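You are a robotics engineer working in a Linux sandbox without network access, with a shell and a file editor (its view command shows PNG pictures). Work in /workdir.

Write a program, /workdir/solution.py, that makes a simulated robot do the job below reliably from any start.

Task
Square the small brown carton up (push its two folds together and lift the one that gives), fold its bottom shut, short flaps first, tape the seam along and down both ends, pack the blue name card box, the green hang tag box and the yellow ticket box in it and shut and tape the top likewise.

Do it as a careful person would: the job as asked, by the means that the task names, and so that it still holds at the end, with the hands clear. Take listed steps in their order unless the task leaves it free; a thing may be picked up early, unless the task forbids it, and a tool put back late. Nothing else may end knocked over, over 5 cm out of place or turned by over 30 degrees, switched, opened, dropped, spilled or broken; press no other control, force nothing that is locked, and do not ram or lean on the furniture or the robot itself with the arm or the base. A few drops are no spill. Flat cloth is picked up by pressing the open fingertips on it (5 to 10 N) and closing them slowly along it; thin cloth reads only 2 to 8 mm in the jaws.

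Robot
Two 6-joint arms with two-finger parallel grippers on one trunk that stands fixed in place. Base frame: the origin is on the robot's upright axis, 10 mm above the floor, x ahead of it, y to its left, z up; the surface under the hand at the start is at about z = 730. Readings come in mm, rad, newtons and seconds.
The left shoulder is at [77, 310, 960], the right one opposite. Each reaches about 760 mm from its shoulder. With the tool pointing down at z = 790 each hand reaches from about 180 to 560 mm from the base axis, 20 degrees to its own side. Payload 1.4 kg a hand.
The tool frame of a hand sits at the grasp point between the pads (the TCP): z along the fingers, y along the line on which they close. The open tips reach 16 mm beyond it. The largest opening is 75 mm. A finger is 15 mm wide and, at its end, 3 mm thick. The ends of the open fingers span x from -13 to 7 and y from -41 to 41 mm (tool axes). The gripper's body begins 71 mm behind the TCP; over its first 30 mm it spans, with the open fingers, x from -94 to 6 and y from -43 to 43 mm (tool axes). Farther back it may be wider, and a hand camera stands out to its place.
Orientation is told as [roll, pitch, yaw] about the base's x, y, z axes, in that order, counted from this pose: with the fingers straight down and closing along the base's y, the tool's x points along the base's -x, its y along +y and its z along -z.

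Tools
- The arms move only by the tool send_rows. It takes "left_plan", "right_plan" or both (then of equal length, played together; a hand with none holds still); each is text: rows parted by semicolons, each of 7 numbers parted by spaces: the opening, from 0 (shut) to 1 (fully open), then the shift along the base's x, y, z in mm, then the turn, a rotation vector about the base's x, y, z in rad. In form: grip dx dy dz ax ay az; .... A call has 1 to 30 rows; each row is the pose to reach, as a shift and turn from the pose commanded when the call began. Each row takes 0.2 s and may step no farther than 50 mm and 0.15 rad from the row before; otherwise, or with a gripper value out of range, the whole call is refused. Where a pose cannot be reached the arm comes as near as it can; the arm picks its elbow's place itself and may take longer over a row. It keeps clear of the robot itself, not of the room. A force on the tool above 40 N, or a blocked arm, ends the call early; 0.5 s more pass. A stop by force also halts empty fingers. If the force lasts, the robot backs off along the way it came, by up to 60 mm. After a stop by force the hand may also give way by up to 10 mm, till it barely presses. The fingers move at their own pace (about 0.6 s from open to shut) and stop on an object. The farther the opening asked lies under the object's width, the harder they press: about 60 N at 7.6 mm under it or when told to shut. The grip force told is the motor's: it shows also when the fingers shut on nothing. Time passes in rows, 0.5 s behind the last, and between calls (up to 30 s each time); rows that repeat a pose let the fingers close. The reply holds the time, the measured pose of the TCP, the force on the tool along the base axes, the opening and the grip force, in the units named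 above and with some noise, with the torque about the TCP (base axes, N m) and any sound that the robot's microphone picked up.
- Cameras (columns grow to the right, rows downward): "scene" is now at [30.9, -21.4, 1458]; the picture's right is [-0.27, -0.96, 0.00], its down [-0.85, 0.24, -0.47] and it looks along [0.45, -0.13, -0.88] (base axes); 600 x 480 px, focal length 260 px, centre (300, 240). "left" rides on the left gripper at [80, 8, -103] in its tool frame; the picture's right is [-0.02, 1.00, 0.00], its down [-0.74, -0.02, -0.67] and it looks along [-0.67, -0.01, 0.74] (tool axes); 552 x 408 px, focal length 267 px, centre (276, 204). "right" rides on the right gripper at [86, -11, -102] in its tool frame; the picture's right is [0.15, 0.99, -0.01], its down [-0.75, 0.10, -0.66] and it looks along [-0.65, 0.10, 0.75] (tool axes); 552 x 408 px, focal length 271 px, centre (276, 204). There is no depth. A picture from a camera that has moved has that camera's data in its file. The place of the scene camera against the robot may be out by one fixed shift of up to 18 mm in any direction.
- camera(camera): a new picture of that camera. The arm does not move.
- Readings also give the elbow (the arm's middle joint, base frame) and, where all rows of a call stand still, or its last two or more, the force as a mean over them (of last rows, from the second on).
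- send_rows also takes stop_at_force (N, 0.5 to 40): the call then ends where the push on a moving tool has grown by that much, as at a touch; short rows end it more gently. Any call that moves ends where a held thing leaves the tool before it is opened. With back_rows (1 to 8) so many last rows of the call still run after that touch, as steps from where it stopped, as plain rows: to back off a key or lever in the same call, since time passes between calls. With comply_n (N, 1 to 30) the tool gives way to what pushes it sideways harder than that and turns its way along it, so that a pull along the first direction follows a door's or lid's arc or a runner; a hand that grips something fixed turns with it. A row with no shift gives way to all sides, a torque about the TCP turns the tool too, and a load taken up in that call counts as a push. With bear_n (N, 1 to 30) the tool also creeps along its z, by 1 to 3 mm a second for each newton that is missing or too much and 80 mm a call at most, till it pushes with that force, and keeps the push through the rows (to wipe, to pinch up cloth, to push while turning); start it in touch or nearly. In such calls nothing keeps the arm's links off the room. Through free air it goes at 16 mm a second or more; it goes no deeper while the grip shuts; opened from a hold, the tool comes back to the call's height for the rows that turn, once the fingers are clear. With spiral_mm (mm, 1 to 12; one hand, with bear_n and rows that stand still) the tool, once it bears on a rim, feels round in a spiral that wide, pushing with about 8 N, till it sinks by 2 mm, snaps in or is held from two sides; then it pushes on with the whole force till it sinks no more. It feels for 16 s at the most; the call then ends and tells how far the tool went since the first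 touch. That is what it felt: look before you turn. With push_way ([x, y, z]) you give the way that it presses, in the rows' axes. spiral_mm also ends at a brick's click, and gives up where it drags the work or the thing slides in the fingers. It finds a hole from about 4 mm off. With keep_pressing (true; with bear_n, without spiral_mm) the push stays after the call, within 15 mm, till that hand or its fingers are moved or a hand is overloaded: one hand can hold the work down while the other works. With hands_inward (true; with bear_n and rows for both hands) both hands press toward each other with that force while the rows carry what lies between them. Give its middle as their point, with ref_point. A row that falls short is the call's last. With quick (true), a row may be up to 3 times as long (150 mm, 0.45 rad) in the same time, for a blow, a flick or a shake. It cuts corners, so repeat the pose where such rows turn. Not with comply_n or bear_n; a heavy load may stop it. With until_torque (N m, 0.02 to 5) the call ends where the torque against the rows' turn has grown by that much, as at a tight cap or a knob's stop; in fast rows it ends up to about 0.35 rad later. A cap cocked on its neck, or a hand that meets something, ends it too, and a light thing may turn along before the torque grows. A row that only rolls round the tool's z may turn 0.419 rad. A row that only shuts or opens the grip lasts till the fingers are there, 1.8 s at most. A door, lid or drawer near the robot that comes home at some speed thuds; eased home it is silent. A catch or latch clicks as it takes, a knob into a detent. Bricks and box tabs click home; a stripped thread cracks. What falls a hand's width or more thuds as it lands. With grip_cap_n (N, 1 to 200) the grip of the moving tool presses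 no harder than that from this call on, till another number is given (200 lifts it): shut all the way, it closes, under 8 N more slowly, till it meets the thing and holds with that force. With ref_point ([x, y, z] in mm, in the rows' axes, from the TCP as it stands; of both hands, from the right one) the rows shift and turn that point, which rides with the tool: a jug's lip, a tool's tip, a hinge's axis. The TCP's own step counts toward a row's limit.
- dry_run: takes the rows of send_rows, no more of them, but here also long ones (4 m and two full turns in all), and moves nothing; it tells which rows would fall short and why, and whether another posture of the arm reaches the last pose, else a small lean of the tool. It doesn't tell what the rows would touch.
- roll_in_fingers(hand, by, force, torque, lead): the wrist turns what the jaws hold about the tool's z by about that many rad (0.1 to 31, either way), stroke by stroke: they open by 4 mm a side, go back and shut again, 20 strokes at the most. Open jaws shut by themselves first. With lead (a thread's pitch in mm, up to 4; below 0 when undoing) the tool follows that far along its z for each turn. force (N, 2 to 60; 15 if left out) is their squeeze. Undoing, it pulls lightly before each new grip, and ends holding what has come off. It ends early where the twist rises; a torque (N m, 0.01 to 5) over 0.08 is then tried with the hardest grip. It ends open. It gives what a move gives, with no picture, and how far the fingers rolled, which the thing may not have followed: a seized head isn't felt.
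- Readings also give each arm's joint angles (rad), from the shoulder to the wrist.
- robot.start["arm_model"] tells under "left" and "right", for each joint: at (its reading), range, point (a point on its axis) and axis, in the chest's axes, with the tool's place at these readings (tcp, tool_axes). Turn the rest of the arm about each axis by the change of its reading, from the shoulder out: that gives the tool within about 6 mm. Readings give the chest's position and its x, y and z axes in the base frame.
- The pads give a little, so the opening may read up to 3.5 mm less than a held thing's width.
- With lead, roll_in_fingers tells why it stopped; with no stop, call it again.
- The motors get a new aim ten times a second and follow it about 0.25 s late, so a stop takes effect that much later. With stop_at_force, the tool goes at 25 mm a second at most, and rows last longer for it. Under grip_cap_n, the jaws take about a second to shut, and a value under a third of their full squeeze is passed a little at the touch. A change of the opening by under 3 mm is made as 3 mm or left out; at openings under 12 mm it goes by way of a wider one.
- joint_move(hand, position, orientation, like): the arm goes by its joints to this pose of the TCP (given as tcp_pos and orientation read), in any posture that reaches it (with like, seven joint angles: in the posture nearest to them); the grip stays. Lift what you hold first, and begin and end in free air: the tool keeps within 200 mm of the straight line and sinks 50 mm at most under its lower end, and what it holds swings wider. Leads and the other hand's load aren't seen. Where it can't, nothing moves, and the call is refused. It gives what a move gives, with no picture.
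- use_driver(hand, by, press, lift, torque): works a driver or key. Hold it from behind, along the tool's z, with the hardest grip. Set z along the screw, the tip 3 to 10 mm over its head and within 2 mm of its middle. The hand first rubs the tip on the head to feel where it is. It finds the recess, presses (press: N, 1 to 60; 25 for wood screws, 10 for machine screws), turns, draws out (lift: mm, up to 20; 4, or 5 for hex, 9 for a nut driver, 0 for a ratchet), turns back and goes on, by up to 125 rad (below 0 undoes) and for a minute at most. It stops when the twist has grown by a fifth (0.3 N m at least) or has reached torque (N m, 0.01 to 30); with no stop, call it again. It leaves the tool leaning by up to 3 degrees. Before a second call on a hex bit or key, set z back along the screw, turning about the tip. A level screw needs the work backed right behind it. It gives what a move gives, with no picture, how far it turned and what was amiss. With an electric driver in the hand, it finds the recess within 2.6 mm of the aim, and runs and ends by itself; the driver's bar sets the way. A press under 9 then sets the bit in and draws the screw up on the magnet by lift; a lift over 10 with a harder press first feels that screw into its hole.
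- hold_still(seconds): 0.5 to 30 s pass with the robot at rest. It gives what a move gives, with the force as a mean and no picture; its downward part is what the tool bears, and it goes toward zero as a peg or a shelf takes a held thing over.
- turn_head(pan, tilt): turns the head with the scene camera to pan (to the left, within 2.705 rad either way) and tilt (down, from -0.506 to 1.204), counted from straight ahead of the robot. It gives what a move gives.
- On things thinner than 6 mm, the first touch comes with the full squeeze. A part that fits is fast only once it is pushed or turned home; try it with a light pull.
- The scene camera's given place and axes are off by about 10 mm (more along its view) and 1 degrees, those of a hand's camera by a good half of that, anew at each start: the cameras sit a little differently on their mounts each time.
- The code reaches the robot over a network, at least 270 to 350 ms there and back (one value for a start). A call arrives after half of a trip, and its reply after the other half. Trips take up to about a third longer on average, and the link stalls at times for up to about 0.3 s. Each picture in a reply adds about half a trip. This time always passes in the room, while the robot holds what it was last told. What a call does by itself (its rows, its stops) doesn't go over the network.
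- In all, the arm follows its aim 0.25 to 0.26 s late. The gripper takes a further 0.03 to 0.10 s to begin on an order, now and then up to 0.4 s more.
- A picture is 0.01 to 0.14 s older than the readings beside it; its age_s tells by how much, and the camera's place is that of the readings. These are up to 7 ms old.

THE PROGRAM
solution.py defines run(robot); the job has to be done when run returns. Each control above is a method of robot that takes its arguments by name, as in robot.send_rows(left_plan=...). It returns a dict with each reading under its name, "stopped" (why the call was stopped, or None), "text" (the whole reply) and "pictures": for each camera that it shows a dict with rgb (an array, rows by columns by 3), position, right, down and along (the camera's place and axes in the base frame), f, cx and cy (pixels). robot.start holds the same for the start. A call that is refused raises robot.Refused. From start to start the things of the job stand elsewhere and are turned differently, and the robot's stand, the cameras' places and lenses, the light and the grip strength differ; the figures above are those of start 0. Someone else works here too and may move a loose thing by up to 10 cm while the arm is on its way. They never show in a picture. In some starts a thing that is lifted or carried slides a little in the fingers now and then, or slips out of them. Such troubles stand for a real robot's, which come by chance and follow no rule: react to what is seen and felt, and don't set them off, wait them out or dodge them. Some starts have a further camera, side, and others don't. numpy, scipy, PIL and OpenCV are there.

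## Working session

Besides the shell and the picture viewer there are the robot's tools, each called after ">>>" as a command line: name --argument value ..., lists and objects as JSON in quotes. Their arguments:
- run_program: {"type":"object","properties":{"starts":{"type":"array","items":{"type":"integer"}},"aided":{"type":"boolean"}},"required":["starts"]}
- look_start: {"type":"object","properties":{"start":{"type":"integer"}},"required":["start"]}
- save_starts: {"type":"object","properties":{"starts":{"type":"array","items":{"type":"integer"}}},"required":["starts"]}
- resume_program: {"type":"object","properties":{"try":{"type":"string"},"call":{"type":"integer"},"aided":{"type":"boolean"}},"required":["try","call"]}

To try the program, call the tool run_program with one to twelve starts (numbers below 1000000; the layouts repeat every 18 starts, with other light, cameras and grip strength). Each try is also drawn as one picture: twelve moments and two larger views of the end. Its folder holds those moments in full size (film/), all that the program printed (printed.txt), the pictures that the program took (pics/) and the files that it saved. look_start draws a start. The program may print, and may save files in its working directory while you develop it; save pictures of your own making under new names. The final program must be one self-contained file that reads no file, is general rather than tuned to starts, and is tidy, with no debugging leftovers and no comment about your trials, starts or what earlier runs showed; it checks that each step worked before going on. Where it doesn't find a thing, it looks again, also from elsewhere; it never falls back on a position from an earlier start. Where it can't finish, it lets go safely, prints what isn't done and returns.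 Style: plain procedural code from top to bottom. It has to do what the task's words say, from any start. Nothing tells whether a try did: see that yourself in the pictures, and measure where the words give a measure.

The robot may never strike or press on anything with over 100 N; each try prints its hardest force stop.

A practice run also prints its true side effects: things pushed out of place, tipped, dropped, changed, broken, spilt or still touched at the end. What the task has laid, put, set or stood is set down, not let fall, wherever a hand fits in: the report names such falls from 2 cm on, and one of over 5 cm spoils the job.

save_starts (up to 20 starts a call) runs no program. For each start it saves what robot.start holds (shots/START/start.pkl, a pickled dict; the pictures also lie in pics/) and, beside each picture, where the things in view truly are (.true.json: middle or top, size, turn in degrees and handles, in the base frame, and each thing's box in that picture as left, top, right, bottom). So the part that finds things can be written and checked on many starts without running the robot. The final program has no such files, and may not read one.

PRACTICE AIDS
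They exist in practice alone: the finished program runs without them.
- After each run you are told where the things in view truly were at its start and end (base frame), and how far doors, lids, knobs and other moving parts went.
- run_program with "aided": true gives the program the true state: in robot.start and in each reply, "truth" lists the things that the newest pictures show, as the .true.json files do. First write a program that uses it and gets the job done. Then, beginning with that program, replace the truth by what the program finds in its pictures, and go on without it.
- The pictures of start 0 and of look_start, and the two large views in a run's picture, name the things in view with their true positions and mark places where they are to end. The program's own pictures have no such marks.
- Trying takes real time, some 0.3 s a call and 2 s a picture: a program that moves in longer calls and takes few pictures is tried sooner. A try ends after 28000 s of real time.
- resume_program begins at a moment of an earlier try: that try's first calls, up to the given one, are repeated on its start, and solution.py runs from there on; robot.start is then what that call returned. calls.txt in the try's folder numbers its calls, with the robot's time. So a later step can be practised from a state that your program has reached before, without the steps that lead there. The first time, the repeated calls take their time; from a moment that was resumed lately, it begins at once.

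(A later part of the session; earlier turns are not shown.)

```bash
cd /workdir && cat src/a_motion.py
```

```text
from types import SimpleNamespace as Record

import cv2
import numpy as np
from scipy import ndimage
from scipy.optimize import least_squares
from scipy.spatial.transform import Rotation

# Lengths are in mm, angles in rad and forces in N, in the robot's base frame.
HANDS = ("left", "right")
SIDE = {"left": 1, "right": -1}
X, Y, Z = np.eye(3)
NONE = np.zeros(3)
DEG = np.pi / 180

S = Record()  # the robot, its last readings and what is known of the room


class Failed(Exception):
    """A step did not work and could not be put right."""


# ---------------------------------------------------------------- geometry

def unit(v):
    return np.asarray(v, float) / np.linalg.norm(v)


def cross(a, b):
    return np.array([a[1] * b[2] - a[2] * b[1], a[2] * b[0] - a[0] * b[2], a[0] * b[1] - a[1] * b[0]])


def turn(vector):
    return cv2.Rodrigues(np.asarray(vector, float))[0]


def turn_vector(R):
    return Rotation.from_matrix(R).as_rotvec()


def heading(angle):
    return np.array([np.cos(angle), np.sin(angle), 0.0])


def bearing(v):
    return np.arctan2(v[1], v[0])


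def wrap(angle, period=2 * np.pi):
    return (angle + period / 2) % period - period / 2


def tool_axes(along, camera_side):
    """Tool orientation with the fingers along one direction and the camera toward another."""
    z = unit(along)
    x = unit(camera_side - z * (camera_side @ z))
    return np.column_stack([x, cross(z, x), z])


# ---------------------------------------------------------------- the arms
# Joints: azimuth, shoulder, elbow, wrist pitch, wrist side lean, roll.

LOW = np.array([-2.58, -1.535, 0.30, -1.535, -1.535, -2.059])
HIGH = np.array([2.58, 2.059, 3.054, 1.535, 1.535, 2.059])
STIFFNESS = np.array([80, 80, 80, 10, 10, 10]) * 1000.0
GEAR_GIVE = np.array([0.04, 0.04, 0.04, 0.4, 0.4, 0.4]) * DEG / 1000
FRICTION = np.array([3.7, 3.7, 3.7, 7.5, 7, 6]) / 1000
LOAD_FRICTION = np.array([0, 1.2, 1.2, 1.5, 5, 0]) / 1e6
UPPER_ARM, FOREARM, FOREARM_BEND = 264.0, np.hypot(245, 60), np.arctan2(60, 245)
TOOL_DOWN = np.diag([-1.0, 1.0, -1.0])
TIP = np.array([0.0, 0.0, 16.0])
OPEN = 75.0


def chain(hand, q):
    """TCP, tool axes, and each joint's place and axis."""
    ahead, left = heading(q[0]), heading(q[0] + np.pi / 2)
    root = np.array([60.0, 300.0 * SIDE[hand], 960.0])
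    shoulder = root + 20 * ahead
    elbow = shoulder + UPPER_ARM * (np.sin(q[1]) * ahead + np.cos(q[1]) * Z)
    slope = q[1] + q[2] - FOREARM_BEND
    wrist = elbow + FOREARM * (np.sin(slope) * ahead + np.cos(slope) * Z)
    pitch = q[1] + q[2] + q[3]
    link = np.sin(pitch) * ahead + np.cos(pitch) * Z
    under = np.cos(pitch) * ahead - np.sin(pitch) * Z
    knuckle = wrist + 74 * link
    z = np.cos(q[4]) * link + np.sin(q[4]) * left
    x = np.cos(q[5]) * under + np.sin(q[5]) * cross(z, under)
    return (knuckle + 166.2 * z + 44 * x, np.column_stack([x, cross(z, x), z]),
            np.array([root, shoulder, elbow, wrist, knuckle, knuckle]), np.array([Z, left, left, left, -under, z]))


def joints_for(hand, p, R):
    """The one posture that gives this pose. Beyond reach, the elbow angle comes out below its range."""
    z = R[:, 2]
    w = p - 166.2 * z - 44 * R[:, 0] - [60, 300 * SIDE[hand], 960]
    azimuth = bearing(w)
    ahead, left = heading(azimuth), heading(azimuth + np.pi / 2)
    pitch = wrap(np.arctan2(-z[2], z @ ahead) - 1) + 1
    r, v = w @ ahead - 20 - 74 * np.cos(pitch), w[2] + 74 * np.sin(pitch)
    d = np.clip(np.hypot(r, v), 30, UPPER_ARM + FOREARM - 0.01)
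    shoulder = np.arctan2(r, v) - np.arccos((UPPER_ARM ** 2 + d * d - FOREARM ** 2) / (2 * UPPER_ARM * d))
    elbow = np.pi + FOREARM_BEND - np.arccos((UPPER_ARM ** 2 + FOREARM ** 2 - d * d) / (2 * UPPER_ARM * FOREARM))
    under = -np.sin(pitch) * ahead - np.cos(pitch) * Z
    return np.array([azimuth, shoulder, elbow - max(0, np.hypot(r, v) - d) / 100, pitch + np.pi / 2 - shoulder - elbow,
                     np.arcsin(np.clip(z @ left, -1, 1)), np.arctan2(cross(under, R[:, 0]) @ z, under @ R[:, 0])])


def joint_margin(q):
    """The least angle to a joint's limit; 2 mm left to stretch count as a degree."""
    return min(np.minimum(q - LOW, HIGH - q).min(), 0.56 * (q[2] - FOREARM_BEND) ** 2)


def torques(links, force, place):
    return np.einsum("ij,ij->i", links[3], np.cross(place - links[2], force))


def own_weight(links):
    p, R, at, _ = links
    masses = ((2, 14.4, (at[1] + at[2]) / 2), (3, 9.6, (at[2] + at[3]) / 2), (4, 4.6, 0.2 * at[3] + 0.8 * at[4]),
              (6, 10.3, at[5] + 63 * R[:, 2]))
    return sum(torques(links, -weight * Z, place) * (np.arange(6) < count) for count, weight, place in masses)


def load_torques(hand, links):
    weight, place = S.arm[hand].load
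    return torques(links, -weight * Z, links[0] + links[1] @ place)


def reading_error(hand, q):
    """What the true joint angles have over those that are read."""
    links = chain(hand, q)
    return S.arm[hand].offset + GEAR_GIVE * (own_weight(links) + load_torques(hand, links))


def read_pose(hand):
    return (np.array(S.now[hand + "_tcp_pos"], float),
            Rotation.from_euler("xyz", S.now[hand + "_orientation"]).as_matrix() @ TOOL_DOWN)


def read_joints(hand):
    return joints_for(hand, *read_pose(hand))


def true_pose(hand, q=None):
    q = read_joints(hand) if q is None else q
    p, R = chain(hand, q + reading_error(hand, q))[:2]
    return p + S.arm[hand].shift, R


def where(hand, point=TIP):
    p, R = true_pose(hand)
    return p + R @ point


def aim(place, R, opening=0.0, push=NONE, point=TIP):
    """A goal for a hand: its point (tool axes) at this place, pushing with this force; opening in mm."""
    return Record(place=np.array(place, float), R=R, opening=opening, push=np.array(push, float), point=point)


def changed(goal, shift=NONE, **values):
    return Record(**{**vars(goal), "place": goal.place + shift, **values})


def posture(hand, goal):
    return joints_for(hand, goal.place - goal.R @ goal.point - S.arm[hand].shift, goal.R)


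def reach_margin(hand, goals):
    return min(joint_margin(posture(hand, goal) - S.arm[hand].offset) for goal in goals)


def command_for(hand, goal):
    """The pose to command so that the soft joints come to rest at the goal and push as it says."""
    arm = S.arm[hand]
    q = posture(hand, goal)
    links = chain(hand, q)
    q = q - reading_error(hand, q)
    arm.sense = np.clip(arm.sense + (q - arm.wanted) / 0.003, -1, 1)
    arm.wanted = q
    effort = torques(links, goal.push, goal.place) - load_torques(hand, links)
    friction = FRICTION + LOAD_FRICTION * np.abs(effort - own_weight(links))
    q = q + effort / STIFFNESS + friction * arm.sense + arm.trim
    return chain(hand, np.clip(q, LOW + 0.01, HIGH - 0.01))[:2]


def rows_for(paths):
    """For each row, every hand's opening and commanded pose; a step that is too long for one row is divided."""
    rows, last = [], {hand: S.arm[hand].command for hand in paths}
    for goals in zip(*paths.values()):
        commands = {hand: command_for(hand, goal) for hand, goal in zip(paths, goals)}
        steps = {hand: (p - last[hand][0], turn_vector(R @ last[hand][1].T)) for hand, (p, R) in commands.items()}
        count = 1 + int(max(max(np.linalg.norm(shift) / 49, np.linalg.norm(angle) / 0.145) for shift, angle in steps.values()))
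        for part in np.arange(1, count + 1) / count:
            rows.append({hand: (goal.opening, last[hand][0] + part * steps[hand][0], turn(part * steps[hand][1]) @ last[hand][1])
                         for hand, goal in zip(paths, goals)})
        last = commands
    return rows


def play(paths, **options):
    """Sends each hand through its goals, one a row. Tells whether all rows were played."""
    rows = rows_for(paths)
    for first in range(0, len(rows), 30):
        plans = {}
        for hand in paths:
            p0, R0 = S.arm[hand].command
            part = [row[hand] for row in rows[first:first + 30]]
            plans[hand + "_plan"] = ";".join(" ".join("%.5f" % v for v in (opening / OPEN, *(p - p0), *turn_vector(R @ R0.T)))
                                             for opening, p, R in part)
            S.arm[hand].command = part[-1][1:]
        S.now = S.robot.send_rows(**plans, **options)
        S.heard += "".join(line for line in S.now["text"].splitlines() if line.startswith("heard"))
        if S.now["stopped"] or "out of reach" in S.now["text"]:
            for hand, path in paths.items():
                take_stock(hand, path[-1])
            return False
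    for hand, path in paths.items():
        S.arm[hand].goal = path[-1]
    return True


def take_stock(hand, goal):
    """At the start and after a stop, the arm is commanded to where it stands."""
    arm = S.arm[hand]
    arm.command, arm.wanted, arm.sense = read_pose(hand), read_joints(hand), np.zeros(6)
    arm.goal = aim(where(hand, goal.point), true_pose(hand)[1], goal.opening, point=goal.point)


def between(hand, a, b, part, by_joints):
    if by_joints:
        p, R = chain(hand, (1 - part) * posture(hand, a) + part * posture(hand, b))[:2]
        place = p + S.arm[hand].shift + R @ b.point
    else:
        place = (1 - part) * (a.place + a.R @ (b.point - a.point)) + part * b.place
        R = turn(part * turn_vector(b.R @ a.R.T)) @ a.R
    return aim(place, R, b.opening, (1 - part) * a.push + part * b.push, b.point)


def rows_needed(hand, a, b, step, by_joints):
    """So many rows keep each step within step mm, and its turn and change of force in proportion."""
    goals = [between(hand, a, b, part, by_joints) for part in np.linspace(0, 1, 5)]
    need = 0
    for g, h in zip(goals, goals[1:]):
        shift = max(np.linalg.norm(h.place - g.place), np.linalg.norm(h.place - g.place - (h.R - g.R) @ b.point))
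        angle = np.linalg.norm(turn_vector(h.R @ g.R.T))
        wrist = np.abs((posture(hand, h) - posture(hand, g))[3:] * [250, 180, 60]).max()
        need = max(need, max(shift / step, wrist / step, angle / 0.09) + np.linalg.norm(h.push - g.push) / 2.5)
    return max(1, int(np.ceil(4 * need)))


def move(step=30, by_joints=False, options=None, **goals):
    """Moves one hand, or both in step, through a goal or a list of goals."""
    goals = {hand: goal if isinstance(goal, list) else [goal] for hand, goal in goals.items()}
    paths = {hand: [] for hand in goals}
    last = {hand: S.arm[hand].goal for hand in goals}
    for hand in goals if by_joints else ():
        S.arm[hand].trim = np.zeros(6)
    for stage in zip(*goals.values()):
        stage = dict(zip(goals, stage))
        count = max(rows_needed(hand, last[hand], stage[hand], step, by_joints) for hand in stage)
        for hand in stage:
            paths[hand] += [between(hand, last[hand], stage[hand], (i + 1) / count, by_joints) for i in range(count)]
        last = stage
    return play(paths, **(options or {}))


def miss(hand):
    """How far the hand is from its goal, not counting the direction in which it presses on something."""
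    goal = S.arm[hand].goal
    error = goal.place - where(hand, goal.point)
    return np.linalg.norm(error - goal.push * (error @ goal.push) / (goal.push @ goal.push + 1e-9))


def settle(*hands, within=1.5, rounds=3):
    """Trims the commands till the readings agree with the goals, and leaves a push as it is."""
    for _ in range(rounds):
        off = [hand for hand in hands if miss(hand) > within]
        if not off:
            return
        for hand in off:
            arm = S.arm[hand]
            error = arm.wanted - read_joints(hand)
            pressing = torques(chain(hand, arm.wanted), arm.goal.push, arm.goal.place)
            error -= pressing / STIFFNESS * (pressing @ error) / (pressing @ (pressing / STIFFNESS) + 1e-9)
            arm.trim = np.clip(arm.trim + 0.6 * error, -0.05, 0.05)
            arm.sense = np.where(np.abs(error) > 0.002, 0.5 * (arm.sense + np.sign(error)), arm.sense)
        play({hand: [S.arm[hand].goal] for hand in off})


def wake(robot):
    S.robot, S.now, S.heard = robot, robot.start, ""
    S.arm = {hand: Record(offset=np.zeros(6), shift=NONE, trim=np.zeros(6), load=(0.0, NONE), carried=np.zeros((0, 4)))
             for hand in HANDS}
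    for hand in HANDS:
        take_stock(hand, aim(NONE, TOOL_DOWN, min(OPEN, S.now[hand + "_width"])))
```

```bash
cd /workdir && cat src/b_room.py src/d_survey.py src/e_boxes.py
```

```text
# ---------------------------------------------------------------- keeping clear

# Balls (x, y, z, radius) that cover one finger, less half the opening in y, and the gripper's body.
FINGER = np.array([[0, 1, 12, 4], [-4, 3, -5, 10], [-14, 6, -30, 18], [-12, 12, -56, 20], [-45, 8, -52, 20],
                   [-78, 6, -60, 16]], float)
GRIPPER = np.array([[-16, 22, -84, 23], [-16, -22, -84, 23], [-72, 22, -84, 23], [-72, -22, -84, 23],
                    [-44, 0, -115, 32], [-44, 0, -150, 32], [-44, 0, -185, 33]], float)


def balls(hand, q, opening):
    """The arm as balls, from the two fingertips back to the shoulder."""
    p, R, at, axes = chain(hand, q)
    one = FINGER + [0, opening / 2, 0, 0]
    lens = S.camera[hand].place
    stalk = [np.r_[lens + part * ([-15, 0, -130] - lens), r] for part, r in ((0, 18), (0.3, 10), (0.55, 10), (0.8, 10))]
    tool = np.vstack([np.stack([one, one * [1, -1, 1, 1]], 1).reshape(-1, 4), GRIPPER, stalk])
    forearm = at[2] + 60 * turn(-(np.pi / 2 - FOREARM_BEND) * axes[1]) @ unit(at[3] - at[2])
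    arm = [np.r_[at[4] + 55 * axes[4], 38], np.r_[(at[3] + at[4]) / 2 + 30 * axes[4], 35], np.r_[at[2], 55],
           np.r_[forearm, 52], np.r_[at[3], 44]]
    arm += [np.r_[place, 38] for place in np.linspace(forearm, at[3], 7)[1:-1]]
    arm += [np.r_[place, 42] for place in np.linspace(at[1], at[2], 6)]
    arm += [np.r_[at[0], 58], np.r_[at[0] - 60 * Z, 55]]
    return np.vstack([np.c_[p + tool[:, :3] @ R.T, tool[:, 3]], arm]) + np.r_[S.arm[hand].shift, 0]


def block(middle, R, size):
    return Record(middle=np.asarray(middle, float), R=R, half=np.asarray(size, float) / 2)


def distances(points, solid):
    d = np.abs((points - solid.middle) @ solid.R) - solid.half
    return np.linalg.norm(np.maximum(d, 0), axis=-1) + np.minimum(d.max(-1), 0)


def gap_to(shape, solids):
    return min([(distances(shape[:, :3], solid) - shape[:, 3]).min() for solid in solids], default=1000)


def gap_between(a, b):
    return (np.linalg.norm(a[:, None, :3] - b[:, :3], axis=2) - a[:, None, 3] - b[:, 3]).min()


def other(hand):
    return HANDS[hand == "left"]


def shape_at(hand, goal):
    return balls(hand, posture(hand, goal), goal.opening)


def laden(hand, q, opening):
    """What the hand carries and the arm, as balls."""
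    (p, R), carried = chain(hand, q)[:2], S.arm[hand].carried
    return np.vstack([np.c_[p + S.arm[hand].shift + carried[:, :3] @ R.T, carried[:, 3]], balls(hand, q, opening)])


def laden_at(hand, goal=None):
    goal = goal or S.arm[hand].goal
    return laden(hand, posture(hand, goal), goal.opening)


def clearance(hand, q, opening, solids, other_arm):
    shape = laden(hand, q, opening)
    return min((shape[:, 2] - shape[:, 3]).min() - S.table, gap_to(shape[:-8], solids), gap_between(shape, other_arm),
               gap_between(shape[:-16], shape[-8:]))


def obstacles(*but):
    trunk = [block([0, 0, 856], np.eye(3), [372, 1030, 44]), block([0, 0, 1180], np.eye(3), [60, 60, 660])]
    return trunk + [solid for name, solids in S.things.items() if name not in but for solid in solids]


def goal_at(hand, q, opening):
    p, R = chain(hand, q)[:2]
    return aim(p + S.arm[hand].shift + R @ TIP, R, opening)


def route(hand, goal, wanted=25):
    """Postures by way of which the arm swings to the goal clear of everything known."""
    a, b = posture(hand, S.arm[hand].goal), posture(hand, goal)
    solids, other_arm = obstacles(), laden_at(other(hand))
    at_ends = [clearance(hand, q, goal.opening, solids, other_arm) for q in (a, b)]

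    def lack(stops, worst):
        found = 0
        for q0, q1 in zip(stops, stops[1:]):
            for q in np.linspace(q0, q1, 2 + int(np.abs((q1 - q0) * [12, 12, 10, 7, 6, 5]).max()))[1:]:
                need = min(wanted, *(gap - 3 + 40 * np.abs(q - end).max() for gap, end in zip(at_ends, (a, b))))
                found = max(found, need - clearance(hand, q, goal.opening, solids, other_arm))
                if found >= worst:
                    return found
        return found

    best, least = [], lack([a, b], 1000)
    chance = np.random.default_rng(0)
    for attempt in range(150):
        if least <= 0:
            break
        raised = np.array([0, -0.25, -0.1, 0, 0, 0]) * chance.uniform(0.3, 1.8)
        vias = [np.clip(a + part * (b - a) + raised + chance.normal(0, 0.05 + attempt / 300, 6), LOW + 0.15, HIGH - 0.15)
                for part in ([0.5] if attempt % 2 == 0 else [0.15, 0.85])]
        found = lack([a, *vias, b], least)
        if found < least:
            best, least = vias, found
    if least > wanted:
        raise Failed(f"the {hand} arm finds no free way")
    return [goal_at(hand, q, goal.opening) for q in best] + [goal]


def travel(step=36, **goals):
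    """Swings the hands to their goals, one after the other."""
    for hand, goal in goals.items():
        for attempt in range(3):
            if move(step, by_joints=True, **{hand: route(hand, goal)}):
                break
        else:
            raise Failed(f"the {hand} arm is held up on its way")


def parked(hand):
    return goal_at(hand, np.array([0.75 * SIDE[hand], -0.2, 1.75, 1.2, 0, 0]), S.arm[hand].goal.opening)


def park(*hands):
    travel(**{hand: parked(hand) for hand in hands if np.linalg.norm(where(hand) - parked(hand).place) > 25})


# ---------------------------------------------------------------- cameras

def picture_axes(picture):
    u, _, v = np.linalg.svd(np.column_stack([picture["right"], picture["down"], picture["along"]]))
    return u @ v


def learn_cameras():
    """Where each hand camera is said to sit on its tool. Each camera has an error, found by calibration."""
    S.camera = {"scene": Record(error=np.zeros(6))}
    for hand in HANDS:
        picture, (p, R) = S.now["pictures"][hand], read_pose(hand)
        S.camera[hand] = Record(place=R.T @ (picture["position"] - p), axes=R.T @ picture_axes(picture),
                                error=np.zeros(6))


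def look(name):
    picture = S.robot.camera(camera=name)["pictures"][name]
    view = Record(name=name, rgb=np.asarray(picture["rgb"], np.float32), f=picture["f"],
                  centre=np.array([picture["cx"], picture["cy"]]) - 0.5,
                  told=(np.array(picture["position"], float), picture_axes(picture)),
                  joints=read_joints(name) if name in HANDS else None,
                  arms=[balls(h, read_joints(h) + S.arm[h].offset, S.now[h + "_width"]) for h in HANDS])
    return located(view)


def located(view):
    """Gives the view its camera's place and axes by the present calibration."""
    camera = S.camera[view.name]
    if view.name in HANDS:
        p, R = true_pose(view.name, view.joints)
        place, axes = p + R @ camera.place, R @ camera.axes
    else:
        place, axes = view.told
    view.place, view.axes = place + axes @ camera.error[:3], axes @ turn(camera.error[3:])
    return view


def project(view, points):
    d = (points - view.place) @ view.axes
    return view.centre + view.f * d[..., :2] / np.maximum(d[..., 2:], 1)


def sample(image, pixels):
    """Values of an image at a 2-D array of pixel positions."""
    return cv2.remap(image, np.ascontiguousarray(pixels, np.float32), None, cv2.INTER_LINEAR,
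                     borderMode=cv2.BORDER_REPLICATE)


def viewpoints(hand, target, count, distances_=(270, 340), least_slope=42 * DEG):
    """Goals, as unlike each other as may be, from which the hand's camera looks down on the target."""
    sight = unit([-0.38, 0, 0.92])
    azimuth = bearing(target - [60, 300 * SIDE[hand], 0])
    solids, other_arm = obstacles(), laden_at(other(hand))
    found = []
    for pitch in np.arange(25, 120, 15) * DEG:
        for lean in np.arange(-60, 61, 20) * DEG:
            for roll in np.arange(-100, 101, 25) * DEG:
                R = chain(hand, [azimuth, 0, np.pi / 2, pitch, lean, roll])[1]
                for distance in distances_ if (R @ sight)[2] < -np.sin(least_slope) else ():
                    q = posture(hand, aim(target - distance * R @ sight, R, point=S.camera[hand].place))
                    if joint_margin(q) > 0.12 and clearance(hand, q, OPEN, solids, other_arm) > 45:
                        found.append(q)
    if not found:
        return []
    found = np.array(found)
    chosen = [found[np.argmin(np.linalg.norm(found - found.mean(0), axis=1))]]
    while len(chosen) < min(count, len(found)):
        apart = np.linalg.norm((found[:, None] - chosen) * [1, 1, 1, 1, 1.3, 0.6], axis=2).min(1)
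        chosen.append(found[apart.argmax()])
    return [goal_at(hand, q, OPEN) for q in sorted(chosen, key=lambda q: q[5] + 0.5 * q[4])]



def ease(hand, goals, solids):
    """How freely the arm passes through these goals: the less of its joints' margin (degrees) and its room (mm)."""
    worst = reach_margin(hand, goals) / DEG
    for goal in goals if worst > 0 else ():
        shape = shape_at(hand, goal)
        worst = min(worst, gap_to(shape[:-8], solids), (shape[6:, 2] - shape[6:, 3]).min() - S.table)
    return worst


def easiest(hand, plans, *touched):
    """The first plan, a list of goals, that the arm follows with ease; failing that, the least cramped one."""
    solids = obstacles(*touched)
    return max(plans, key=lambda goals: min(15, ease(hand, goals, solids)))


def best_by_trial(score, low, high, tries=150):
    """Values within the bounds that score well."""
    chance, found = np.random.default_rng(0), []
    for values in sorted(chance.uniform(low, high, (tries, len(low))), key=score)[-3:]:
        best = score(values)
        for size in np.linspace(0.12, 0.01, tries):
            trial = np.clip(values + chance.normal(0, size * np.subtract(high, low)), low, high)
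            best, values = max((best, values), (score(trial), trial), key=lambda pair: pair[0])
        found.append(values)
    return max(found, key=score)

# ---------------------------------------------------------------- looking round

def survey():
    """Finds the table and the flat carton, and calibrates arms and cameras on the carton."""
    learn_cameras()
    S.table = 740.0
    S.things = {"leaflet": [block([720, -200, 870], np.eye(3), [200, 900, 270])]}
    park(*HANDS)
    S.now = S.robot.turn_head(pan=-0.15, tilt=1.05)
    views = [look("scene")]
    find_table(views[0])
    carton = right_way_round(views, refit_carton(views, find_flat_carton(views[0]), radii=(8, 5, 3, 2))[0])
    keep_carton(carton)
    for hand in HANDS:
        for goal in viewpoints(hand, carton.place + S.table * Z, 7):
            travel(**{hand: goal})
            views.append(look(hand))
        park(hand)
    calibrate(views, carton)
    for hand in HANDS:
        S.arm[hand].goal = aim(where(hand), true_pose(hand)[1], OPEN)
    view = look("scene")
    find_table(view)
    note_loose_things(view)


def note_box(views, name):
    """Looks for a box in the first view, measures it in all, and tells whether it was found."""
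    rough = spot_box(views[0], name)
    if rough is None:
        return False
    values, share = refit_box(views, rough, (8, 5, 3, 2) if views[0].name in HANDS else (4, 3, 2))
    if share > 0.3:
        S.things[name] = [box_at(values)]
    return share > 0.3


def keep_gun(values):
    S.gun = values
    place, R = gun_lying(values)
    S.things["gun"] = [gun_parts(place, R)[0], block(place + R @ [25, 9, 0], R, [130, 106, 58]),
                       block(place + R @ [115, -32, 0], R, [80, 64, 58])]


def note_gun(views):
    rough = spot_gun(views[0])
    if rough is not None:
        keep_gun(refit_gun(views, rough, (8, 5, 3, 2) if views[0].name in HANDS else (4, 3, 2))[0])
    return rough is not None


def note_loose_things(view):
    for name in BOX_COLOURS:
        note_box([view], name)
    note_gun([view])


def locate_carton(guesses, **freedom):
    """With the arms out of the way, finds which of the guesses the carton is like, and where it is."""
    park(*HANDS)
    view = look("scene")
    spread = leeway(**freedom)
    rough = [drawn_to_card(view, carton_with(guess, yaw=guess.yaw + change * DEG), spread)
             for guess in guesses for change in (0, -25, 25)]
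    carton, share, _ = max(((*refit_carton([view], carton, spread), covered) for carton, covered in rough),
                           key=lambda found: (2 + found[1]) * (found[2] - 2 * tape_mismatch(view, found[0])))
    if share < 0.3:
        raise Failed("the carton is not as it should be")
    keep_carton(carton)
    return carton


def inspect_carton(hand):
    """Measures the carton more closely, with a hand's camera."""
    views = []
    for goal in viewpoints(hand, S.carton.place + (S.table + 100) * Z, 3, (270, 320), 50 * DEG):
        travel(**{hand: goal})
        views.append(look(hand))
    keep_carton(refit_carton(views, S.carton, leeway(0.05, 0.03), (10, 6, 4, 3, 2))[0])
    return views


def look_round():
    park(*HANDS)
    note_loose_things(look("scene"))

# ---------------------------------------------------------------- handling the boxes

BOX_GRIP, BOX_WEIGHT = 20, 1.8


def box_grasps(box):
    """Ways to take a box across its width, the upright ones first."""
    return [aim(np.r_[box.middle[:2], S.table + 19], tool_axes(np.sin(tilt) * side - np.cos(tilt) * Z, side), OPEN,
                point=np.array([0, 0, 6.0]))
            for tilt in np.array([0, -10, 10, -20, 20, -30]) * DEG for side in (box.R[:, 0], -box.R[:, 0])]


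def carried_to(goal, solid, middle, R):
    """The goal that goes along when the solid is put at this middle with these axes."""
    change = R @ solid.R.T
    return changed(goal, place=middle + change @ (goal.place - solid.middle), R=change @ goal.R)


def take_up(hand, weight, middle, places, radii):
    """From now on the arm bears this weight and keeps these balls clear too."""
    p, R = true_pose(hand)
    S.arm[hand].load, S.arm[hand].carried = (weight, (middle - p) @ R), np.c_[(places - p) @ R, radii]


def let_go(hand):
    S.arm[hand].load, S.arm[hand].carried = (0.0, NONE), np.zeros((0, 4))


def look_over_box(name):
    box = S.things[name][0]
    for goal in viewpoints("left", box.middle, 3, (200, 260), 55 * DEG)[::-1] or viewpoints("left", box.middle, 2):
        travel(left=goal)
        if note_box([look("left")], name):
            return S.things[name][0]
    raise Failed(f"the {name} is not found")


def drag_box(name, spot):
    """Drags a box some way toward the spot, the fingertips on its lid."""
    box, solids = S.things[name][0], obstacles(name)

    def cost(shift):
        room = min(distances(box.middle + np.outer([0.5, 1], shift), solid).min() for solid in solids)
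        return np.linalg.norm(box.middle + shift - spot.middle) - 2 * min(room, 60)

    shift = min((length * heading(angle * DEG) for length in (70, 110) for angle in range(0, 360, 15)), key=cost)
    top, way = box.middle + box.half[2] * Z - 8 * unit(shift), unit(shift)
    leans = [tool_axes(np.sin(tilt * DEG) * toward - np.cos(tilt * DEG) * Z, side * toward) for tilt in range(15, 66, 10)
             for side in (-1, 1) for toward in map(heading, np.arange(0, 360, 15) * DEG)]
    above, touch, end = easiest("left", ([aim(top + step, R, 20) for step in (30 * Z, NONE, shift)] for R in leans), name)
    travel(left=above)
    settle("left", within=2)
    move(8, left=[touch, changed(touch, push=-9 * Z), changed(end, push=3 * way - 9 * Z), end, changed(end, 30 * Z)]); print('DRAG',name,box.middle,shift,touch.R[2])
    S.things[name] = [block(box.middle + shift, box.R, 2 * box.half)]


def holds_box():
    return S.now["left_width"] > 45


def take_box(name, grasp):
    """Lifts the box and tells whether the hand has it."""
    travel(left=changed(grasp, 70 * Z))
    move(12, left=changed(grasp, 30 * Z))
    settle("left", within=1.5)
    move(8, left=grasp)
    move(options=dict(grip_cap_n=BOX_GRIP), left=[changed(grasp, opening=0)] * 7)
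    box = S.things.pop(name)[0]
    take_up("left", BOX_WEIGHT, box.middle, corners(box), np.zeros(8))
    move(15, left=changed(grasp, 70 * Z, opening=0))
    return holds_box()


def free_place(name):
    """The nearest place for a box that is within easy reach and out of the way."""
    box, shoulder = S.things[name][0], np.array([60, 300, S.table + 15])
    places = np.c_[MAP[::4, ::4].reshape(-1, 2), np.full(MAP[::4, ::4, 0].size, shoulder[2])]
    radius = np.linalg.norm(places - shoulder, axis=1)
    ends = places + np.array([-22, 22])[:, None, None] * (places - shoulder) / radius[:, None]
    room = np.min([distances(ends, solid) - 72 for solid in obstacles(name)]
                  + [distances(ends, solid) - 42 for solid in S.zone] + [inland(ends) - 48], axis=(0, 1))
    room = np.min([room, radius - 260, 520 - radius, places[:, 0] - 290], axis=0)
    place = places[np.argmin(np.linalg.norm(places - box.middle, axis=1) - 20 * np.minimum(room, 0))]
    return block(np.r_[place[:2], box.middle[2]], turn(bearing(place - shoulder) * Z), 2 * box.half)


def move_box(name):
    """Puts a box in a free place, or draws it nearer if it is out of reach."""
    box, spot = S.things[name][0], free_place(name)
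    plans = [[changed(g, 70 * Z), g, changed(put, 70 * Z), put] for g in box_grasps(box) for half in (0, np.pi)
             for put in [carried_to(g, box, spot.middle, spot.R @ turn(half * Z))]]
    _, grasp, over, put = plan = easiest("left", plans, name)
    if ease("left", plan, obstacles(*BOX_COLOURS)) < 5:
        return drag_box(name, spot)
    if take_box(name, grasp):
        travel(25, left=changed(over, opening=0))
        move(10, left=changed(put, -Z, opening=0))
        let_go("left")
        move(15, left=[put, put, put, over])
        box = spot
    let_go("left")
    S.things[name] = [box]


def clear_boxes():
    """Moves the boxes out of the zone in which the carton is handled."""
    for attempt in range(8):
        look_round()
        names = [name for name in BOX_COLOURS for box in S.things[name]
                 if min(distances(np.vstack([corners(box), box.middle]), solid).min() for solid in S.zone) < 0]
        if not names:
            return
        name = max(names, key=lambda name: S.things[name][0].middle[1])
        look_over_box(name)
        move_box(name)
```

```bash
cd /workdir && cat src/c_sight.py
```

```text
# ---------------------------------------------------------------- fitting outlines to pictures

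CORNERS = np.array([[a, b, c] for a in (-1, 1) for b in (-1, 1) for c in (-1, 1)], float)
TIP_CORNER = TIP + [3, 0, 0]
EDGES = [(axis, np.insert([a, b], axis, 0.0)) for axis in range(3) for a in (-1.0, 1.0) for b in (-1.0, 1.0)]


def corners(solid):
    return solid.middle + (CORNERS * solid.half) @ solid.R.T


def in_sight(view, points, margin=6):
    """Which points lie in the picture and are not hidden by the robot."""
    pixels = project(view, points)
    rays = points - view.place
    length = np.linalg.norm(rays, axis=-1)
    seen = (rays @ view.axes[:, 2] > 40) & (pixels > 3).all(-1) & (pixels < np.array(view.rgb.shape[1::-1]) - 4).all(-1)
    for ball in np.vstack(view.arms):
        d = ball[:3] - view.place
        if d @ d > 75 ** 2:
            along = rays @ d / length
            seen &= (along < 0) | (along > length + ball[3]) | (d @ d - along ** 2 > (ball[3] + margin) ** 2)
    if view.place[2] > 880:
        seen &= view.place[0] + rays[..., 0] * np.minimum(1, (view.place[2] - 870) / np.maximum(-rays[..., 2], 1)) > 168
    return seen


def silhouette(view, solids):
    mask = np.zeros(view.rgb.shape[:2], np.uint8)
    for solid in solids:
        pixels = np.clip(project(view, corners(solid)), -3000, 3000)
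        cv2.fillConvexPoly(mask, cv2.convexHull(np.round(pixels * 16).astype(np.int32)), 1, shift=4)
    return mask.astype(np.float32)


def outline(view, solids, spacing=6):
    """Points on the visible outline of the solids: solid's number, place in its axes, pixel, outward normal."""
    number, local, normals = [], [], []
    for i, solid in enumerate(solids):
        eye = (view.place - solid.middle) @ solid.R
        for axis, signs in EDGES:
            if np.sum(signs * eye > solid.half) == 1 and solid.half[axis] > 6:
                count = max(2, int(2 * solid.half[axis] / spacing))
                points = signs + np.outer(np.linspace(-1, 1, count + 2)[1:-1], np.eye(3)[axis])
                out = cross(np.eye(3)[axis], signs * solid.half - eye)
                out = (solid.R @ out * np.sign(out @ signs)) @ view.axes
                number += [i] * count
                local += list(points)
                normals += [unit(out[:2])] * count
    number, local, normals = np.array(number), np.array(local), np.array(normals)
    points = placed(solids, number, local)
    pixels = project(view, points)
    beside = sample(silhouette(view, solids), pixels[:, None] + normals[:, None] * np.array([[2], [3.5], [6]]))
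    keep = (beside.max(1) < 0.5) & in_sight(view, points)
    return number[keep], local[keep], pixels[keep], normals[keep]


def placed(solids, number, local):
    middle, R, half = (np.array([getattr(solid, key) for solid in solids])[number] for key in ("middle", "R", "half"))
    return middle + np.einsum("nij,nj->ni", R, local * half)


def warmth(view):
    """High on brown card; about zero on the table and on anything grey."""
    if not hasattr(view, "warmth"):
        rgb = cv2.GaussianBlur(view.rgb, (0, 0), 0.7) + 12
        view.warmth = np.log(rgb[..., 0] / rgb[..., 2]) * 0.75 + np.log(rgb[..., 0] / rgb[..., 1]) * 0.25
    return view.warmth


def match_outline(view, solids, radius, signal):
    """For each outline point, the place nearby where the signal falls most steeply outward."""
    number, local, pixels, normals = outline(view, solids)
    if not len(number):
        return Record(number=number, local=local, pixels=pixels, normals=normals, expected=0)
    steps = np.arange(-radius - 3, radius + 3.1, 0.5)
    line = pixels[:, None] + normals[:, None] * steps[:, None]
    tangent = normals[:, None, ::-1] * [1, -1]
    profile = np.mean([sample(signal(view), line + k * tangent) for k in (-1.5, 0, 1.5)], 0)
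    fall = -ndimage.gaussian_filter1d(profile, 2, axis=1, order=1)[:, 5:-5] * 7
    steps = steps[5:-5]
    best = 1 + (fall * (1 - 0.4 * (steps / radius) ** 2))[:, 1:-1].argmax(1)
    a, b, c = (fall[np.arange(len(best)), best + k] for k in (-1, 0, 1))
    good = (b > 0.12) & (b >= a) & (b >= c)
    found = pixels + normals * (steps[best] + 0.25 * (c - a) / np.maximum(2 * b - a - c, 1e-6))[:, None]
    return Record(number=number[good], local=local[good], pixels=found[good], normals=normals[good],
                  expected=len(number))


def fit(views, model, start, spread, radii, signal=warmth):
    """Parameters, near the start, at which model(parameters) has the outline that the views show.

    Also gives the share of the outline that is found where the model has it."""
    start, spread = np.array(start, float), np.array(spread, float)

    def misses(z):
        solids = model(start + z * spread)
        return np.concatenate([np.sum((project(view, placed(solids, m.number, m.local)) - m.pixels) * m.normals, 1)
                               for view, m in zip(views, matches)])

    z = np.zeros(len(start))
    for radius in radii:
        solids = model(start + z * spread)
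        matches = [match_outline(view, solids, radius, signal) for view in views]
        miss = misses(z)
        slope = np.column_stack([(misses(z + 0.01 * e) - miss) / 0.01 for e in np.eye(len(z))])
        change = np.zeros(len(z))
        for scale in np.linspace(radius, max(0.5, radius / 5), 6):
            weight = 1 / (1 + ((miss + slope @ change) / scale) ** 2) / (1.5 + scale) ** 2
            change = -np.linalg.solve(slope.T * weight @ slope + np.eye(len(z)), slope.T @ (weight * miss) + z)
        z = z + change
    return start + z * spread, np.sum(np.abs(misses(z)) < 1.5) / max(1, sum(m.expected for m in matches))


# ---------------------------------------------------------------- the carton's shape
# Carton axes: x along the long walls, y from the front wall to the back wall, z toward the bottom flaps.

LENGTH, WIDTH, BOARD, FLAP = 220.0, 140.0, 3.5, 70.5
LONG_HALF, SHORT_HALF = 45.5, 42.0  # half the height of a long wall, of a short wall
FLAT = 2 * DEG
BOTTOM, TOP = 0, 1
LYING, BOTTOM_UP, ON_END, TOP_UP = turn(np.pi / 2 * X), np.eye(3), turn(np.pi / 2 * Y), turn(np.pi * Y)


def carton_axes(carton):
    return turn(carton.yaw * Z) @ carton.stance


def panels(carton):
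    """The carton resting on the table: for front, right, back and left in turn the wall, bottom flap and top flap."""
    a, b = LENGTH / 2 * X, WIDTH / 2 * heading(carton.shear)
    hinges = [-a - b, a - b, a + b, b - a, -a - b]
    parts = []
    for k in range(4):
        along, middle = unit(hinges[k + 1] - hinges[k]), (hinges[k] + hinges[k + 1]) / 2
        inward = cross(Z, along)
        middle = middle - BOARD / 2 * inward
        length, half = (WIDTH, SHORT_HALF) if k % 2 else (LENGTH, LONG_HALF)
        parts.append((middle, np.column_stack([along, inward, Z]), [length, BOARD, 2 * half]))
        for end, up in ((BOTTOM, Z), (TOP, -Z)):
            out = np.cos(carton.flaps[end, k]) * up + np.sin(carton.flaps[end, k]) * inward
            parts.append((middle + half * up + FLAP / 2 * out, np.column_stack([along, cross(out, along), out]),
                          [length - 5, BOARD, FLAP]))
    R = carton_axes(carton)
    solids = [block(R @ middle, R @ axes, size) for middle, axes, size in parts]
    bearing_parts = solids if abs(R[2, 2]) > 0.1 else solids[::3]
    origin = np.r_[carton.place[:2], S.table - min(corners(solid)[:, 2].min() for solid in bearing_parts)]
    return [block(origin + solid.middle, solid.R, 2 * solid.half) for solid in solids]


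def tape_strips(carton, end):
    """The tape along one seam and down both short walls, as thin solids with y pointing into the carton."""
    walls = panels(carton)[::3]
    along, out = walls[0].R[:, 0], walls[0].R[:, 2] * (1 if end == BOTTOM else -1)
    seam = block((walls[0].middle + walls[2].middle) / 2 + (LONG_HALF + BOARD) * out,
                 np.column_stack([along, -out, cross(out, along)]), [LENGTH, 0, TAPE_WIDTH])
    return [seam] + [block(wall.middle + 22 * out - BOARD / 2 * wall.R[:, 1], wall.R, [TAPE_WIDTH, 0, 48])
                     for wall in walls[1::2]]


def carton_with(carton, **values):
    return Record(**{**vars(carton), **values})


def keep_carton(carton):
    S.carton, S.things["carton"] = carton, panels(carton)


# ---------------------------------------------------------------- finding things on the table

CELL = 3.0
MAP = np.stack(np.meshgrid(np.arange(110, 960, CELL), np.arange(-900, 620, CELL), indexing="ij"), -1)


def colours(rgb, seen=True):
    """Red and blue against green (logs, grey is 0) and brightness."""
    rgb = rgb / S.grey + 2
    return Record(red=np.log(rgb[..., 0] / rgb[..., 1]), blue=np.log(rgb[..., 2] / rgb[..., 1]), light=rgb[..., 1],
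                  seen=seen)


def top_view(view, height):
    """The picture laid out on a level plane."""
    points = np.dstack([MAP, np.full(MAP.shape[:2], height)])
    return colours(sample(view.rgb, project(view, points)), in_sight(view, points, 4))


def inland(points):
    """How far these points lie inside the table's edge."""
    cells = np.clip(np.round((points[..., :2] - MAP[0, 0]) / CELL).astype(int), 0, np.array(MAP.shape[:2]) - 1)
    return S.inland[cells[..., 0], cells[..., 1]]


def best_place(layers, yaws, allowed=True):
    """Where a pattern fits best. layers: pairs of a map and a function that gives the pattern's weight at (x, y)."""
    best = -np.inf, None, None
    reach = max(size for _, _, size in layers)
    x, y = np.meshgrid(*[CELL * np.arange(-int(reach / CELL), int(reach / CELL) + 1)] * 2, indexing="ij")
    for yaw in yaws:
        u, v = np.cos(yaw) * x + np.sin(yaw) * y, np.cos(yaw) * y - np.sin(yaw) * x
        score = 0
        for image, pattern, _ in layers:
            weight = pattern(u, v).astype(np.float32)
            score = score + cv2.filter2D(image.astype(np.float32), -1, weight / weight.sum(),
                                         borderType=cv2.BORDER_CONSTANT) / len(layers)
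        score = np.where(allowed, score, -9)
        cell = np.unravel_index(score.argmax(), score.shape)
        if score[cell] > best[0]:
            best = score[cell], np.r_[MAP[cell], 0], yaw
    return best


def patch(x0, x1, y0, y1):
    return lambda x, y: (x > x0) & (x < x1) & (y > y0) & (y < y1)


def is_table(top):
    return top.seen & (top.red < -0.08) & (top.red > -0.33) & (top.blue < -0.02) & (top.blue > -0.33)


def is_card(top):
    return top.seen & (top.red > 0.1) & (top.red < 0.33) & (top.blue < -0.18) & (top.blue > -0.6)


def is_tape(top):
    return top.seen & (top.red > 0.26) & (top.red < 0.55) & (top.blue < -0.52)


def find_table(view):
    """Takes grey from the robot's base plate, then finds the table's top and the leaflet that stands on it."""
    plate = np.array([[[x, y, 866] for x in (90, 110, 130) for y in (-130, -90, 60, 100)]], float)
    S.grey = np.median(sample(view.rgb, project(view, plate))[0], 0)
    S.grey /= S.grey[1]
    top = top_view(view, S.table)
    parts, count = ndimage.label(ndimage.binary_opening(is_table(top), iterations=3))
    if not count:
        raise Failed("the table is not seen")
    sizes = np.bincount(parts.ravel())[1:]
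    green = np.isin(parts, 1 + np.flatnonzero(sizes > 0.08 * sizes.max()))
    hull = cv2.convexHull(np.argwhere(green)[:, ::-1].astype(np.int32))
    S.inland = CELL * ndimage.distance_transform_edt(cv2.fillConvexPoly(np.zeros(green.shape, np.uint8), hull, 1))
    paper = top.seen & (top.red > -0.06) & (S.inland > 0)
    white = paper & (top.red < 0.09) & (np.abs(top.blue) < 0.14) & (top.light > 0.85 * np.median(top.light[green]))
    score, foot, yaw = best_place([(white, patch(0, 22, -210, 210), 250),
                                   (-1.0 * white, patch(-25, 0, -210, 210), 250),
                                   (paper - 1.0 * is_table(top), patch(0, 110, -210, 210), 250)],
                                  np.arange(-40, 41, 2) * DEG, MAP[..., 0] > 450)
    if score < 0.25:
        raise Failed("the leaflet is not seen")
    R = turn(yaw * Z)
    slant = R @ turn(LEAFLET_LEAN * Y)
    foot[2] = S.table
    S.things["leaflet"] = [block(foot + slant @ [10, 0, 145], slant, [30, 440, 290]),
                           block(foot + R @ [145, 0, 130], R, [100, 440, 260])]


LEAFLET_LEAN = 20 * DEG


def find_flat_carton(view):
    """The flat carton's place, and its turn but for half a circle."""
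    top = top_view(view, S.table + 9)
    score, middle, yaw = best_place([(is_card(top) - 1.0 * is_table(top), patch(-180, 180, -116, 116), 220)],
                                    np.arange(-180, 0, 3) * DEG, S.inland > 30)
    if score < 0.45:
        return None
    return Record(place=middle, yaw=yaw, shear=FLAT, flaps=np.zeros((2, 4)), stance=LYING, taped=())


def carton_values(carton):
    return np.r_[carton.place[:2], carton.yaw, carton.shear, carton.flaps.ravel()]


def carton_from(carton, v):
    return carton_with(carton, place=np.r_[v[:2], 0], yaw=v[2], shear=max(FLAT, v[3]), flaps=v[4:].reshape(2, 4))


def leeway(shear=0.0, flaps=0.0):
    """How far the carton's values may have changed."""
    return np.r_[15, 15, 0.1, shear, np.broadcast_to(flaps, (2, 4)).ravel()]


def refit_carton(views, carton, spread=leeway(), radii=(5, 3, 2)):
    values, share = fit(views, lambda v: panels(carton_from(carton, v)), carton_values(carton), spread, radii)
    return carton_from(carton, values), share


def drawn_to_card(view, carton, spread):
    """The carton changed so that its silhouette covers most brown card and least else, and how well it does."""
    picture = colours(cv2.GaussianBlur(view.rgb, (0, 0), 0.8))
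    card = (2.0 * (is_card(picture) | is_tape(picture)) - 1).astype(np.float32)
    for reach in (70, 15):
        shape = silhouette(view, panels(carton))
        x, y, w, h = cv2.boundingRect(shape.astype(np.uint8))
        window = np.pad(card, reach, constant_values=-1)[y:y + h + 2 * reach, x:x + w + 2 * reach]
        best = cv2.minMaxLoc(cv2.matchTemplate(window, shape[y:y + h, x:x + w], cv2.TM_CCORR))[3]
        middle = np.mean([solid.middle for solid in panels(carton)], 0)
        slope = project(view, middle + [X, Y]) - project(view, middle)
        carton = carton_with(carton, place=carton.place + np.r_[np.linalg.solve(slope.T, np.array(best) - reach), 0])
    values, score = carton_values(carton), np.vdot(silhouette(view, panels(carton)), card)
    for size in (2, 1, 1, 1, 0.5, 0.5, 0.5, 0.25, 0.25, 0.25):
        for step in np.diag(size * spread)[spread > 0]:
            for trial in (values + step, values - step):
                covered = np.vdot(silhouette(view, panels(carton_from(carton, trial))), card)
                if covered > score:
                    values, score = trial, covered
    return carton_from(carton, values), score


def tape_mismatch(view, carton):
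    """At how many of the carton's pixels there is tape where none should be, or none where it should."""
    strips = [strip for end in carton.taped for strip in tape_strips(carton, end)
              if strip.R[:, 1] @ (view.place - strip.middle) < 0]
    seen = is_tape(colours(cv2.GaussianBlur(view.rgb, (0, 0), 0.8)))
    return np.vdot(silhouette(view, panels(carton)), np.abs(silhouette(view, strips) - seen))


def slot_darkness(views, carton):
    """How dark the slots between the upper layer's flaps are, where this turn of the flat carton has them."""
    along = heading(carton.yaw)
    rows = np.array([[carton.place + (S.table + 12) * Z + x * along + y * cross(Z, along) for x in np.arange(-56, -23, 2)]
                     for y in (-105, -90, -75, -60, 60, 75, 90, 105)])
    dips = []
    for view in views:
        light = sample(view.rgb[..., 0], project(view, rows))[in_sight(view, rows).all(1)]
        dips += list(1 - light.min(1) / np.median(light, 1))
    return np.median(dips) if dips else 0


def right_way_round(views, carton):
    return max((carton, carton_with(carton, yaw=wrap(carton.yaw + np.pi))), key=lambda c: slot_darkness(views, c))


def between_fingertips(views, camera):
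    """The middle between the open fingertips' near corners, in the camera's axes."""
    eye = Record(place=camera.place, axes=camera.axes, f=views[0].f, centre=views[0].centre)
    light = np.percentile([view.rgb.max(2) for view in views], 65, axis=0)
    steps = np.arange(-30, 30.1, 0.25)
    rays = []
    for side in (-1, 1):
        tip, root = project(eye, TIP_CORNER + [[0, 38.3 * side, 0], [0, 40.3 * side, -20]])
        along = unit(tip - root)
        grid = tip + steps[:, None, None] * along + steps[:, None] * along[::-1] * [-1, 1]
        window = sample(light, grid)
        parts = ndimage.label(window < np.percentile(window, [4, 60]).mean())[0]
        cells = np.argwhere(parts == 1 + np.bincount(parts[:8].ravel(), minlength=2)[1:].argmax())
        end = cells[:, 0].max()
        pixel = grid[end, int(round(cells[cells[:, 0] > end - 10, 1].mean()))]
        rays.append(np.r_[(pixel - eye.centre) / eye.f, 1])
    depths = np.linalg.lstsq(np.c_[-rays[0], rays[1]], 76.6 * camera.axes[1], rcond=None)[0]
    return depths @ rays / 2


def calibrate(views, carton):
    """Fits the joints' offsets, the cameras' errors and the table's height to views of the flat carton."""
    arm_spread = np.r_[np.array([0.4, 0.4, 0.4, 2.5, 2.5, 2.5]) * DEG, 7, 7, 7, 0.3, 0.3, 0.5, [0.4 * DEG] * 3]
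    tips = {hand: between_fingertips([view for view in views if view.name == hand], S.camera[hand]) for hand in HANDS}

    def model(v):
        S.table, S.camera["scene"].error = v[3], v[4:10]
        for hand, part in zip(HANDS, (v[10:25], v[25:40])):
            camera = S.camera[hand]
            misplaced = (TIP_CORNER - camera.place) @ camera.axes - turn(part[12:]) @ tips[hand]
            camera.error = part[9:] + np.r_[misplaced, NONE]
            S.arm[hand].offset, S.arm[hand].shift = part[:6], part[6:9]
        for view in views:
            located(view)
        keep_carton(carton_with(carton, place=np.r_[v[:2], 0], yaw=v[2]))
        return S.things["carton"]

    return fit(views, model, np.r_[carton.place[:2], carton.yaw, 740, np.zeros(36)],
               np.r_[20, 20, 0.1, 12, 8, 8, 10, [0.8 * DEG] * 3, arm_spread, arm_spread],
               (45, 35, 25, 16, 10, 6, 4, 3, 2))[1]



# ---------------------------------------------------------------- the three boxes

BOX_SIZE = np.array([97.0, 57.5, 34.5])
BOX_COLOURS = {"blue name card box": lambda top: (top.blue > 0.14) & (top.red < -0.1),
               "green hang tag box": lambda top: (top.red + top.blue < -0.55) & (top.red < -0.28),
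               "yellow ticket box": lambda top: (top.blue < -0.3 - 1.5 * top.red) & (np.abs(top.red - 0.1) < 0.17)}


def unlike_table(view):
    """Zero on the table, lit or in shadow, and high on all else."""
    if not hasattr(view, "unlike_table"):
        rgb = cv2.GaussianBlur(view.rgb, (0, 0), 0.7) + 2
        tint = np.log(rgb[..., ::2] / rgb[..., 1:2])
        top = top_view(view, S.table)
        table = is_table(top) & (S.inland > 0)
        usual = np.median([top.red[table], top.blue[table]], 1) if table.sum() > 300 else [-0.16, -0.14]
        view.unlike_table = np.clip(2.5 * np.linalg.norm(tint - usual - np.log(S.grey[::2]), axis=2) - 0.1, 0, 0.45)
    return view.unlike_table


def box_at(values):
    return block([values[0], values[1], S.table + values[5] / 2], turn(values[2] * Z), values[3:])


def spot_box(view, name):
    """Roughly where the view has this box on the table: x, y and turn."""
    top = top_view(view, S.table + 28)
    colour = top.seen & BOX_COLOURS[name](top)
    lid, label = patch(-50, 50, -30, 30), patch(-38, 38, -19, 19)
    white = top.seen & (np.abs(top.red) < 0.1) & (np.abs(top.blue) < 0.2) & ~is_table(top)
    score, middle, yaw = best_place([(colour, lambda x, y: lid(x, y) & ~label(x, y), 60),
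                                     ((colour | white) - 1.0 * is_table(top), lid, 60)],
                                    np.arange(0, 180, 6) * DEG,
                                    (S.inland > 0) & (ndimage.uniform_filter(1.0 * colour, 33) > 0.04))
    return np.r_[middle[:2], yaw] if score > 0.4 else None


def refit_box(views, values, radii):
    return fit(views, lambda v: [box_at(v)], np.r_[values[:3], BOX_SIZE], [15, 15, 0.15, 5, 3, 2], radii, unlike_table)


# ---------------------------------------------------------------- the tape gun
# Gun axes: x from the handle to the roller, z along the roller. It lies on its side, z up.

GUN_HEIGHT = 29.0
HANDLE = block([-89.5, -17, 0], np.eye(3), [124, 22, 28])
ROLL, ROLL_RADIUS, TAPE_WIDTH = np.array([38.0, 9, 0]), 53.0, 48.0
ROLLER, ROLLER_RADIUS = np.array([141.5, -50.5, 0]), 12.0


def redness(view):
    if not hasattr(view, "redness"):
        rgb = cv2.GaussianBlur(view.rgb, (0, 0), 0.7) / S.grey + 4
        view.redness = np.clip(np.log(rgb[..., 0] / rgb[..., 1]), -0.1, 0.5)
    return view.redness


def gun_parts(place, R):
    """The handle, and the roll as a polygon."""
    across = 2 * ROLL_RADIUS * np.array([np.cos(np.pi / 16), np.sin(np.pi / 16)]) * 1.01
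    roll = [block(place + R @ ROLL, R @ turn(k * np.pi / 8 * Z), [*across, TAPE_WIDTH]) for k in range(8)]
    return [block(place + R @ HANDLE.middle, R @ HANDLE.R, 2 * HANDLE.half), *roll]


def gun_lying(values):
    return np.r_[values[:2], S.table + GUN_HEIGHT], turn(values[2] * Z)


def spot_gun(view):
    """Roughly where the view has the gun on the table: x, y and turn."""
    top = top_view(view, S.table + 42)
    red = top.seen & (top.red > 0.58)
    orange = top.seen & ~red & (top.red > 0.2) & (top.blue < -0.4)

    def ring(inner, outer):
        return lambda x, y: np.abs(2 * np.hypot(x - ROLL[0], y - ROLL[1]) - inner - outer) <= outer - inner

    score, middle, yaw = best_place([(red, patch(-150, -30, -27, -7), 160), (red, ring(0, 33), 160),
                                     (orange, ring(40, 53), 160)], np.arange(-180, 180, 4) * DEG,
                                    ndimage.binary_dilation(S.inland > 0, iterations=30))
    return np.r_[middle[:2], yaw] if score > 0.5 else None


def refit_gun(views, values, radii):
    return fit(views, lambda v: gun_parts(*gun_lying(v)), values, [15, 15, 0.15], radii, redness)
```

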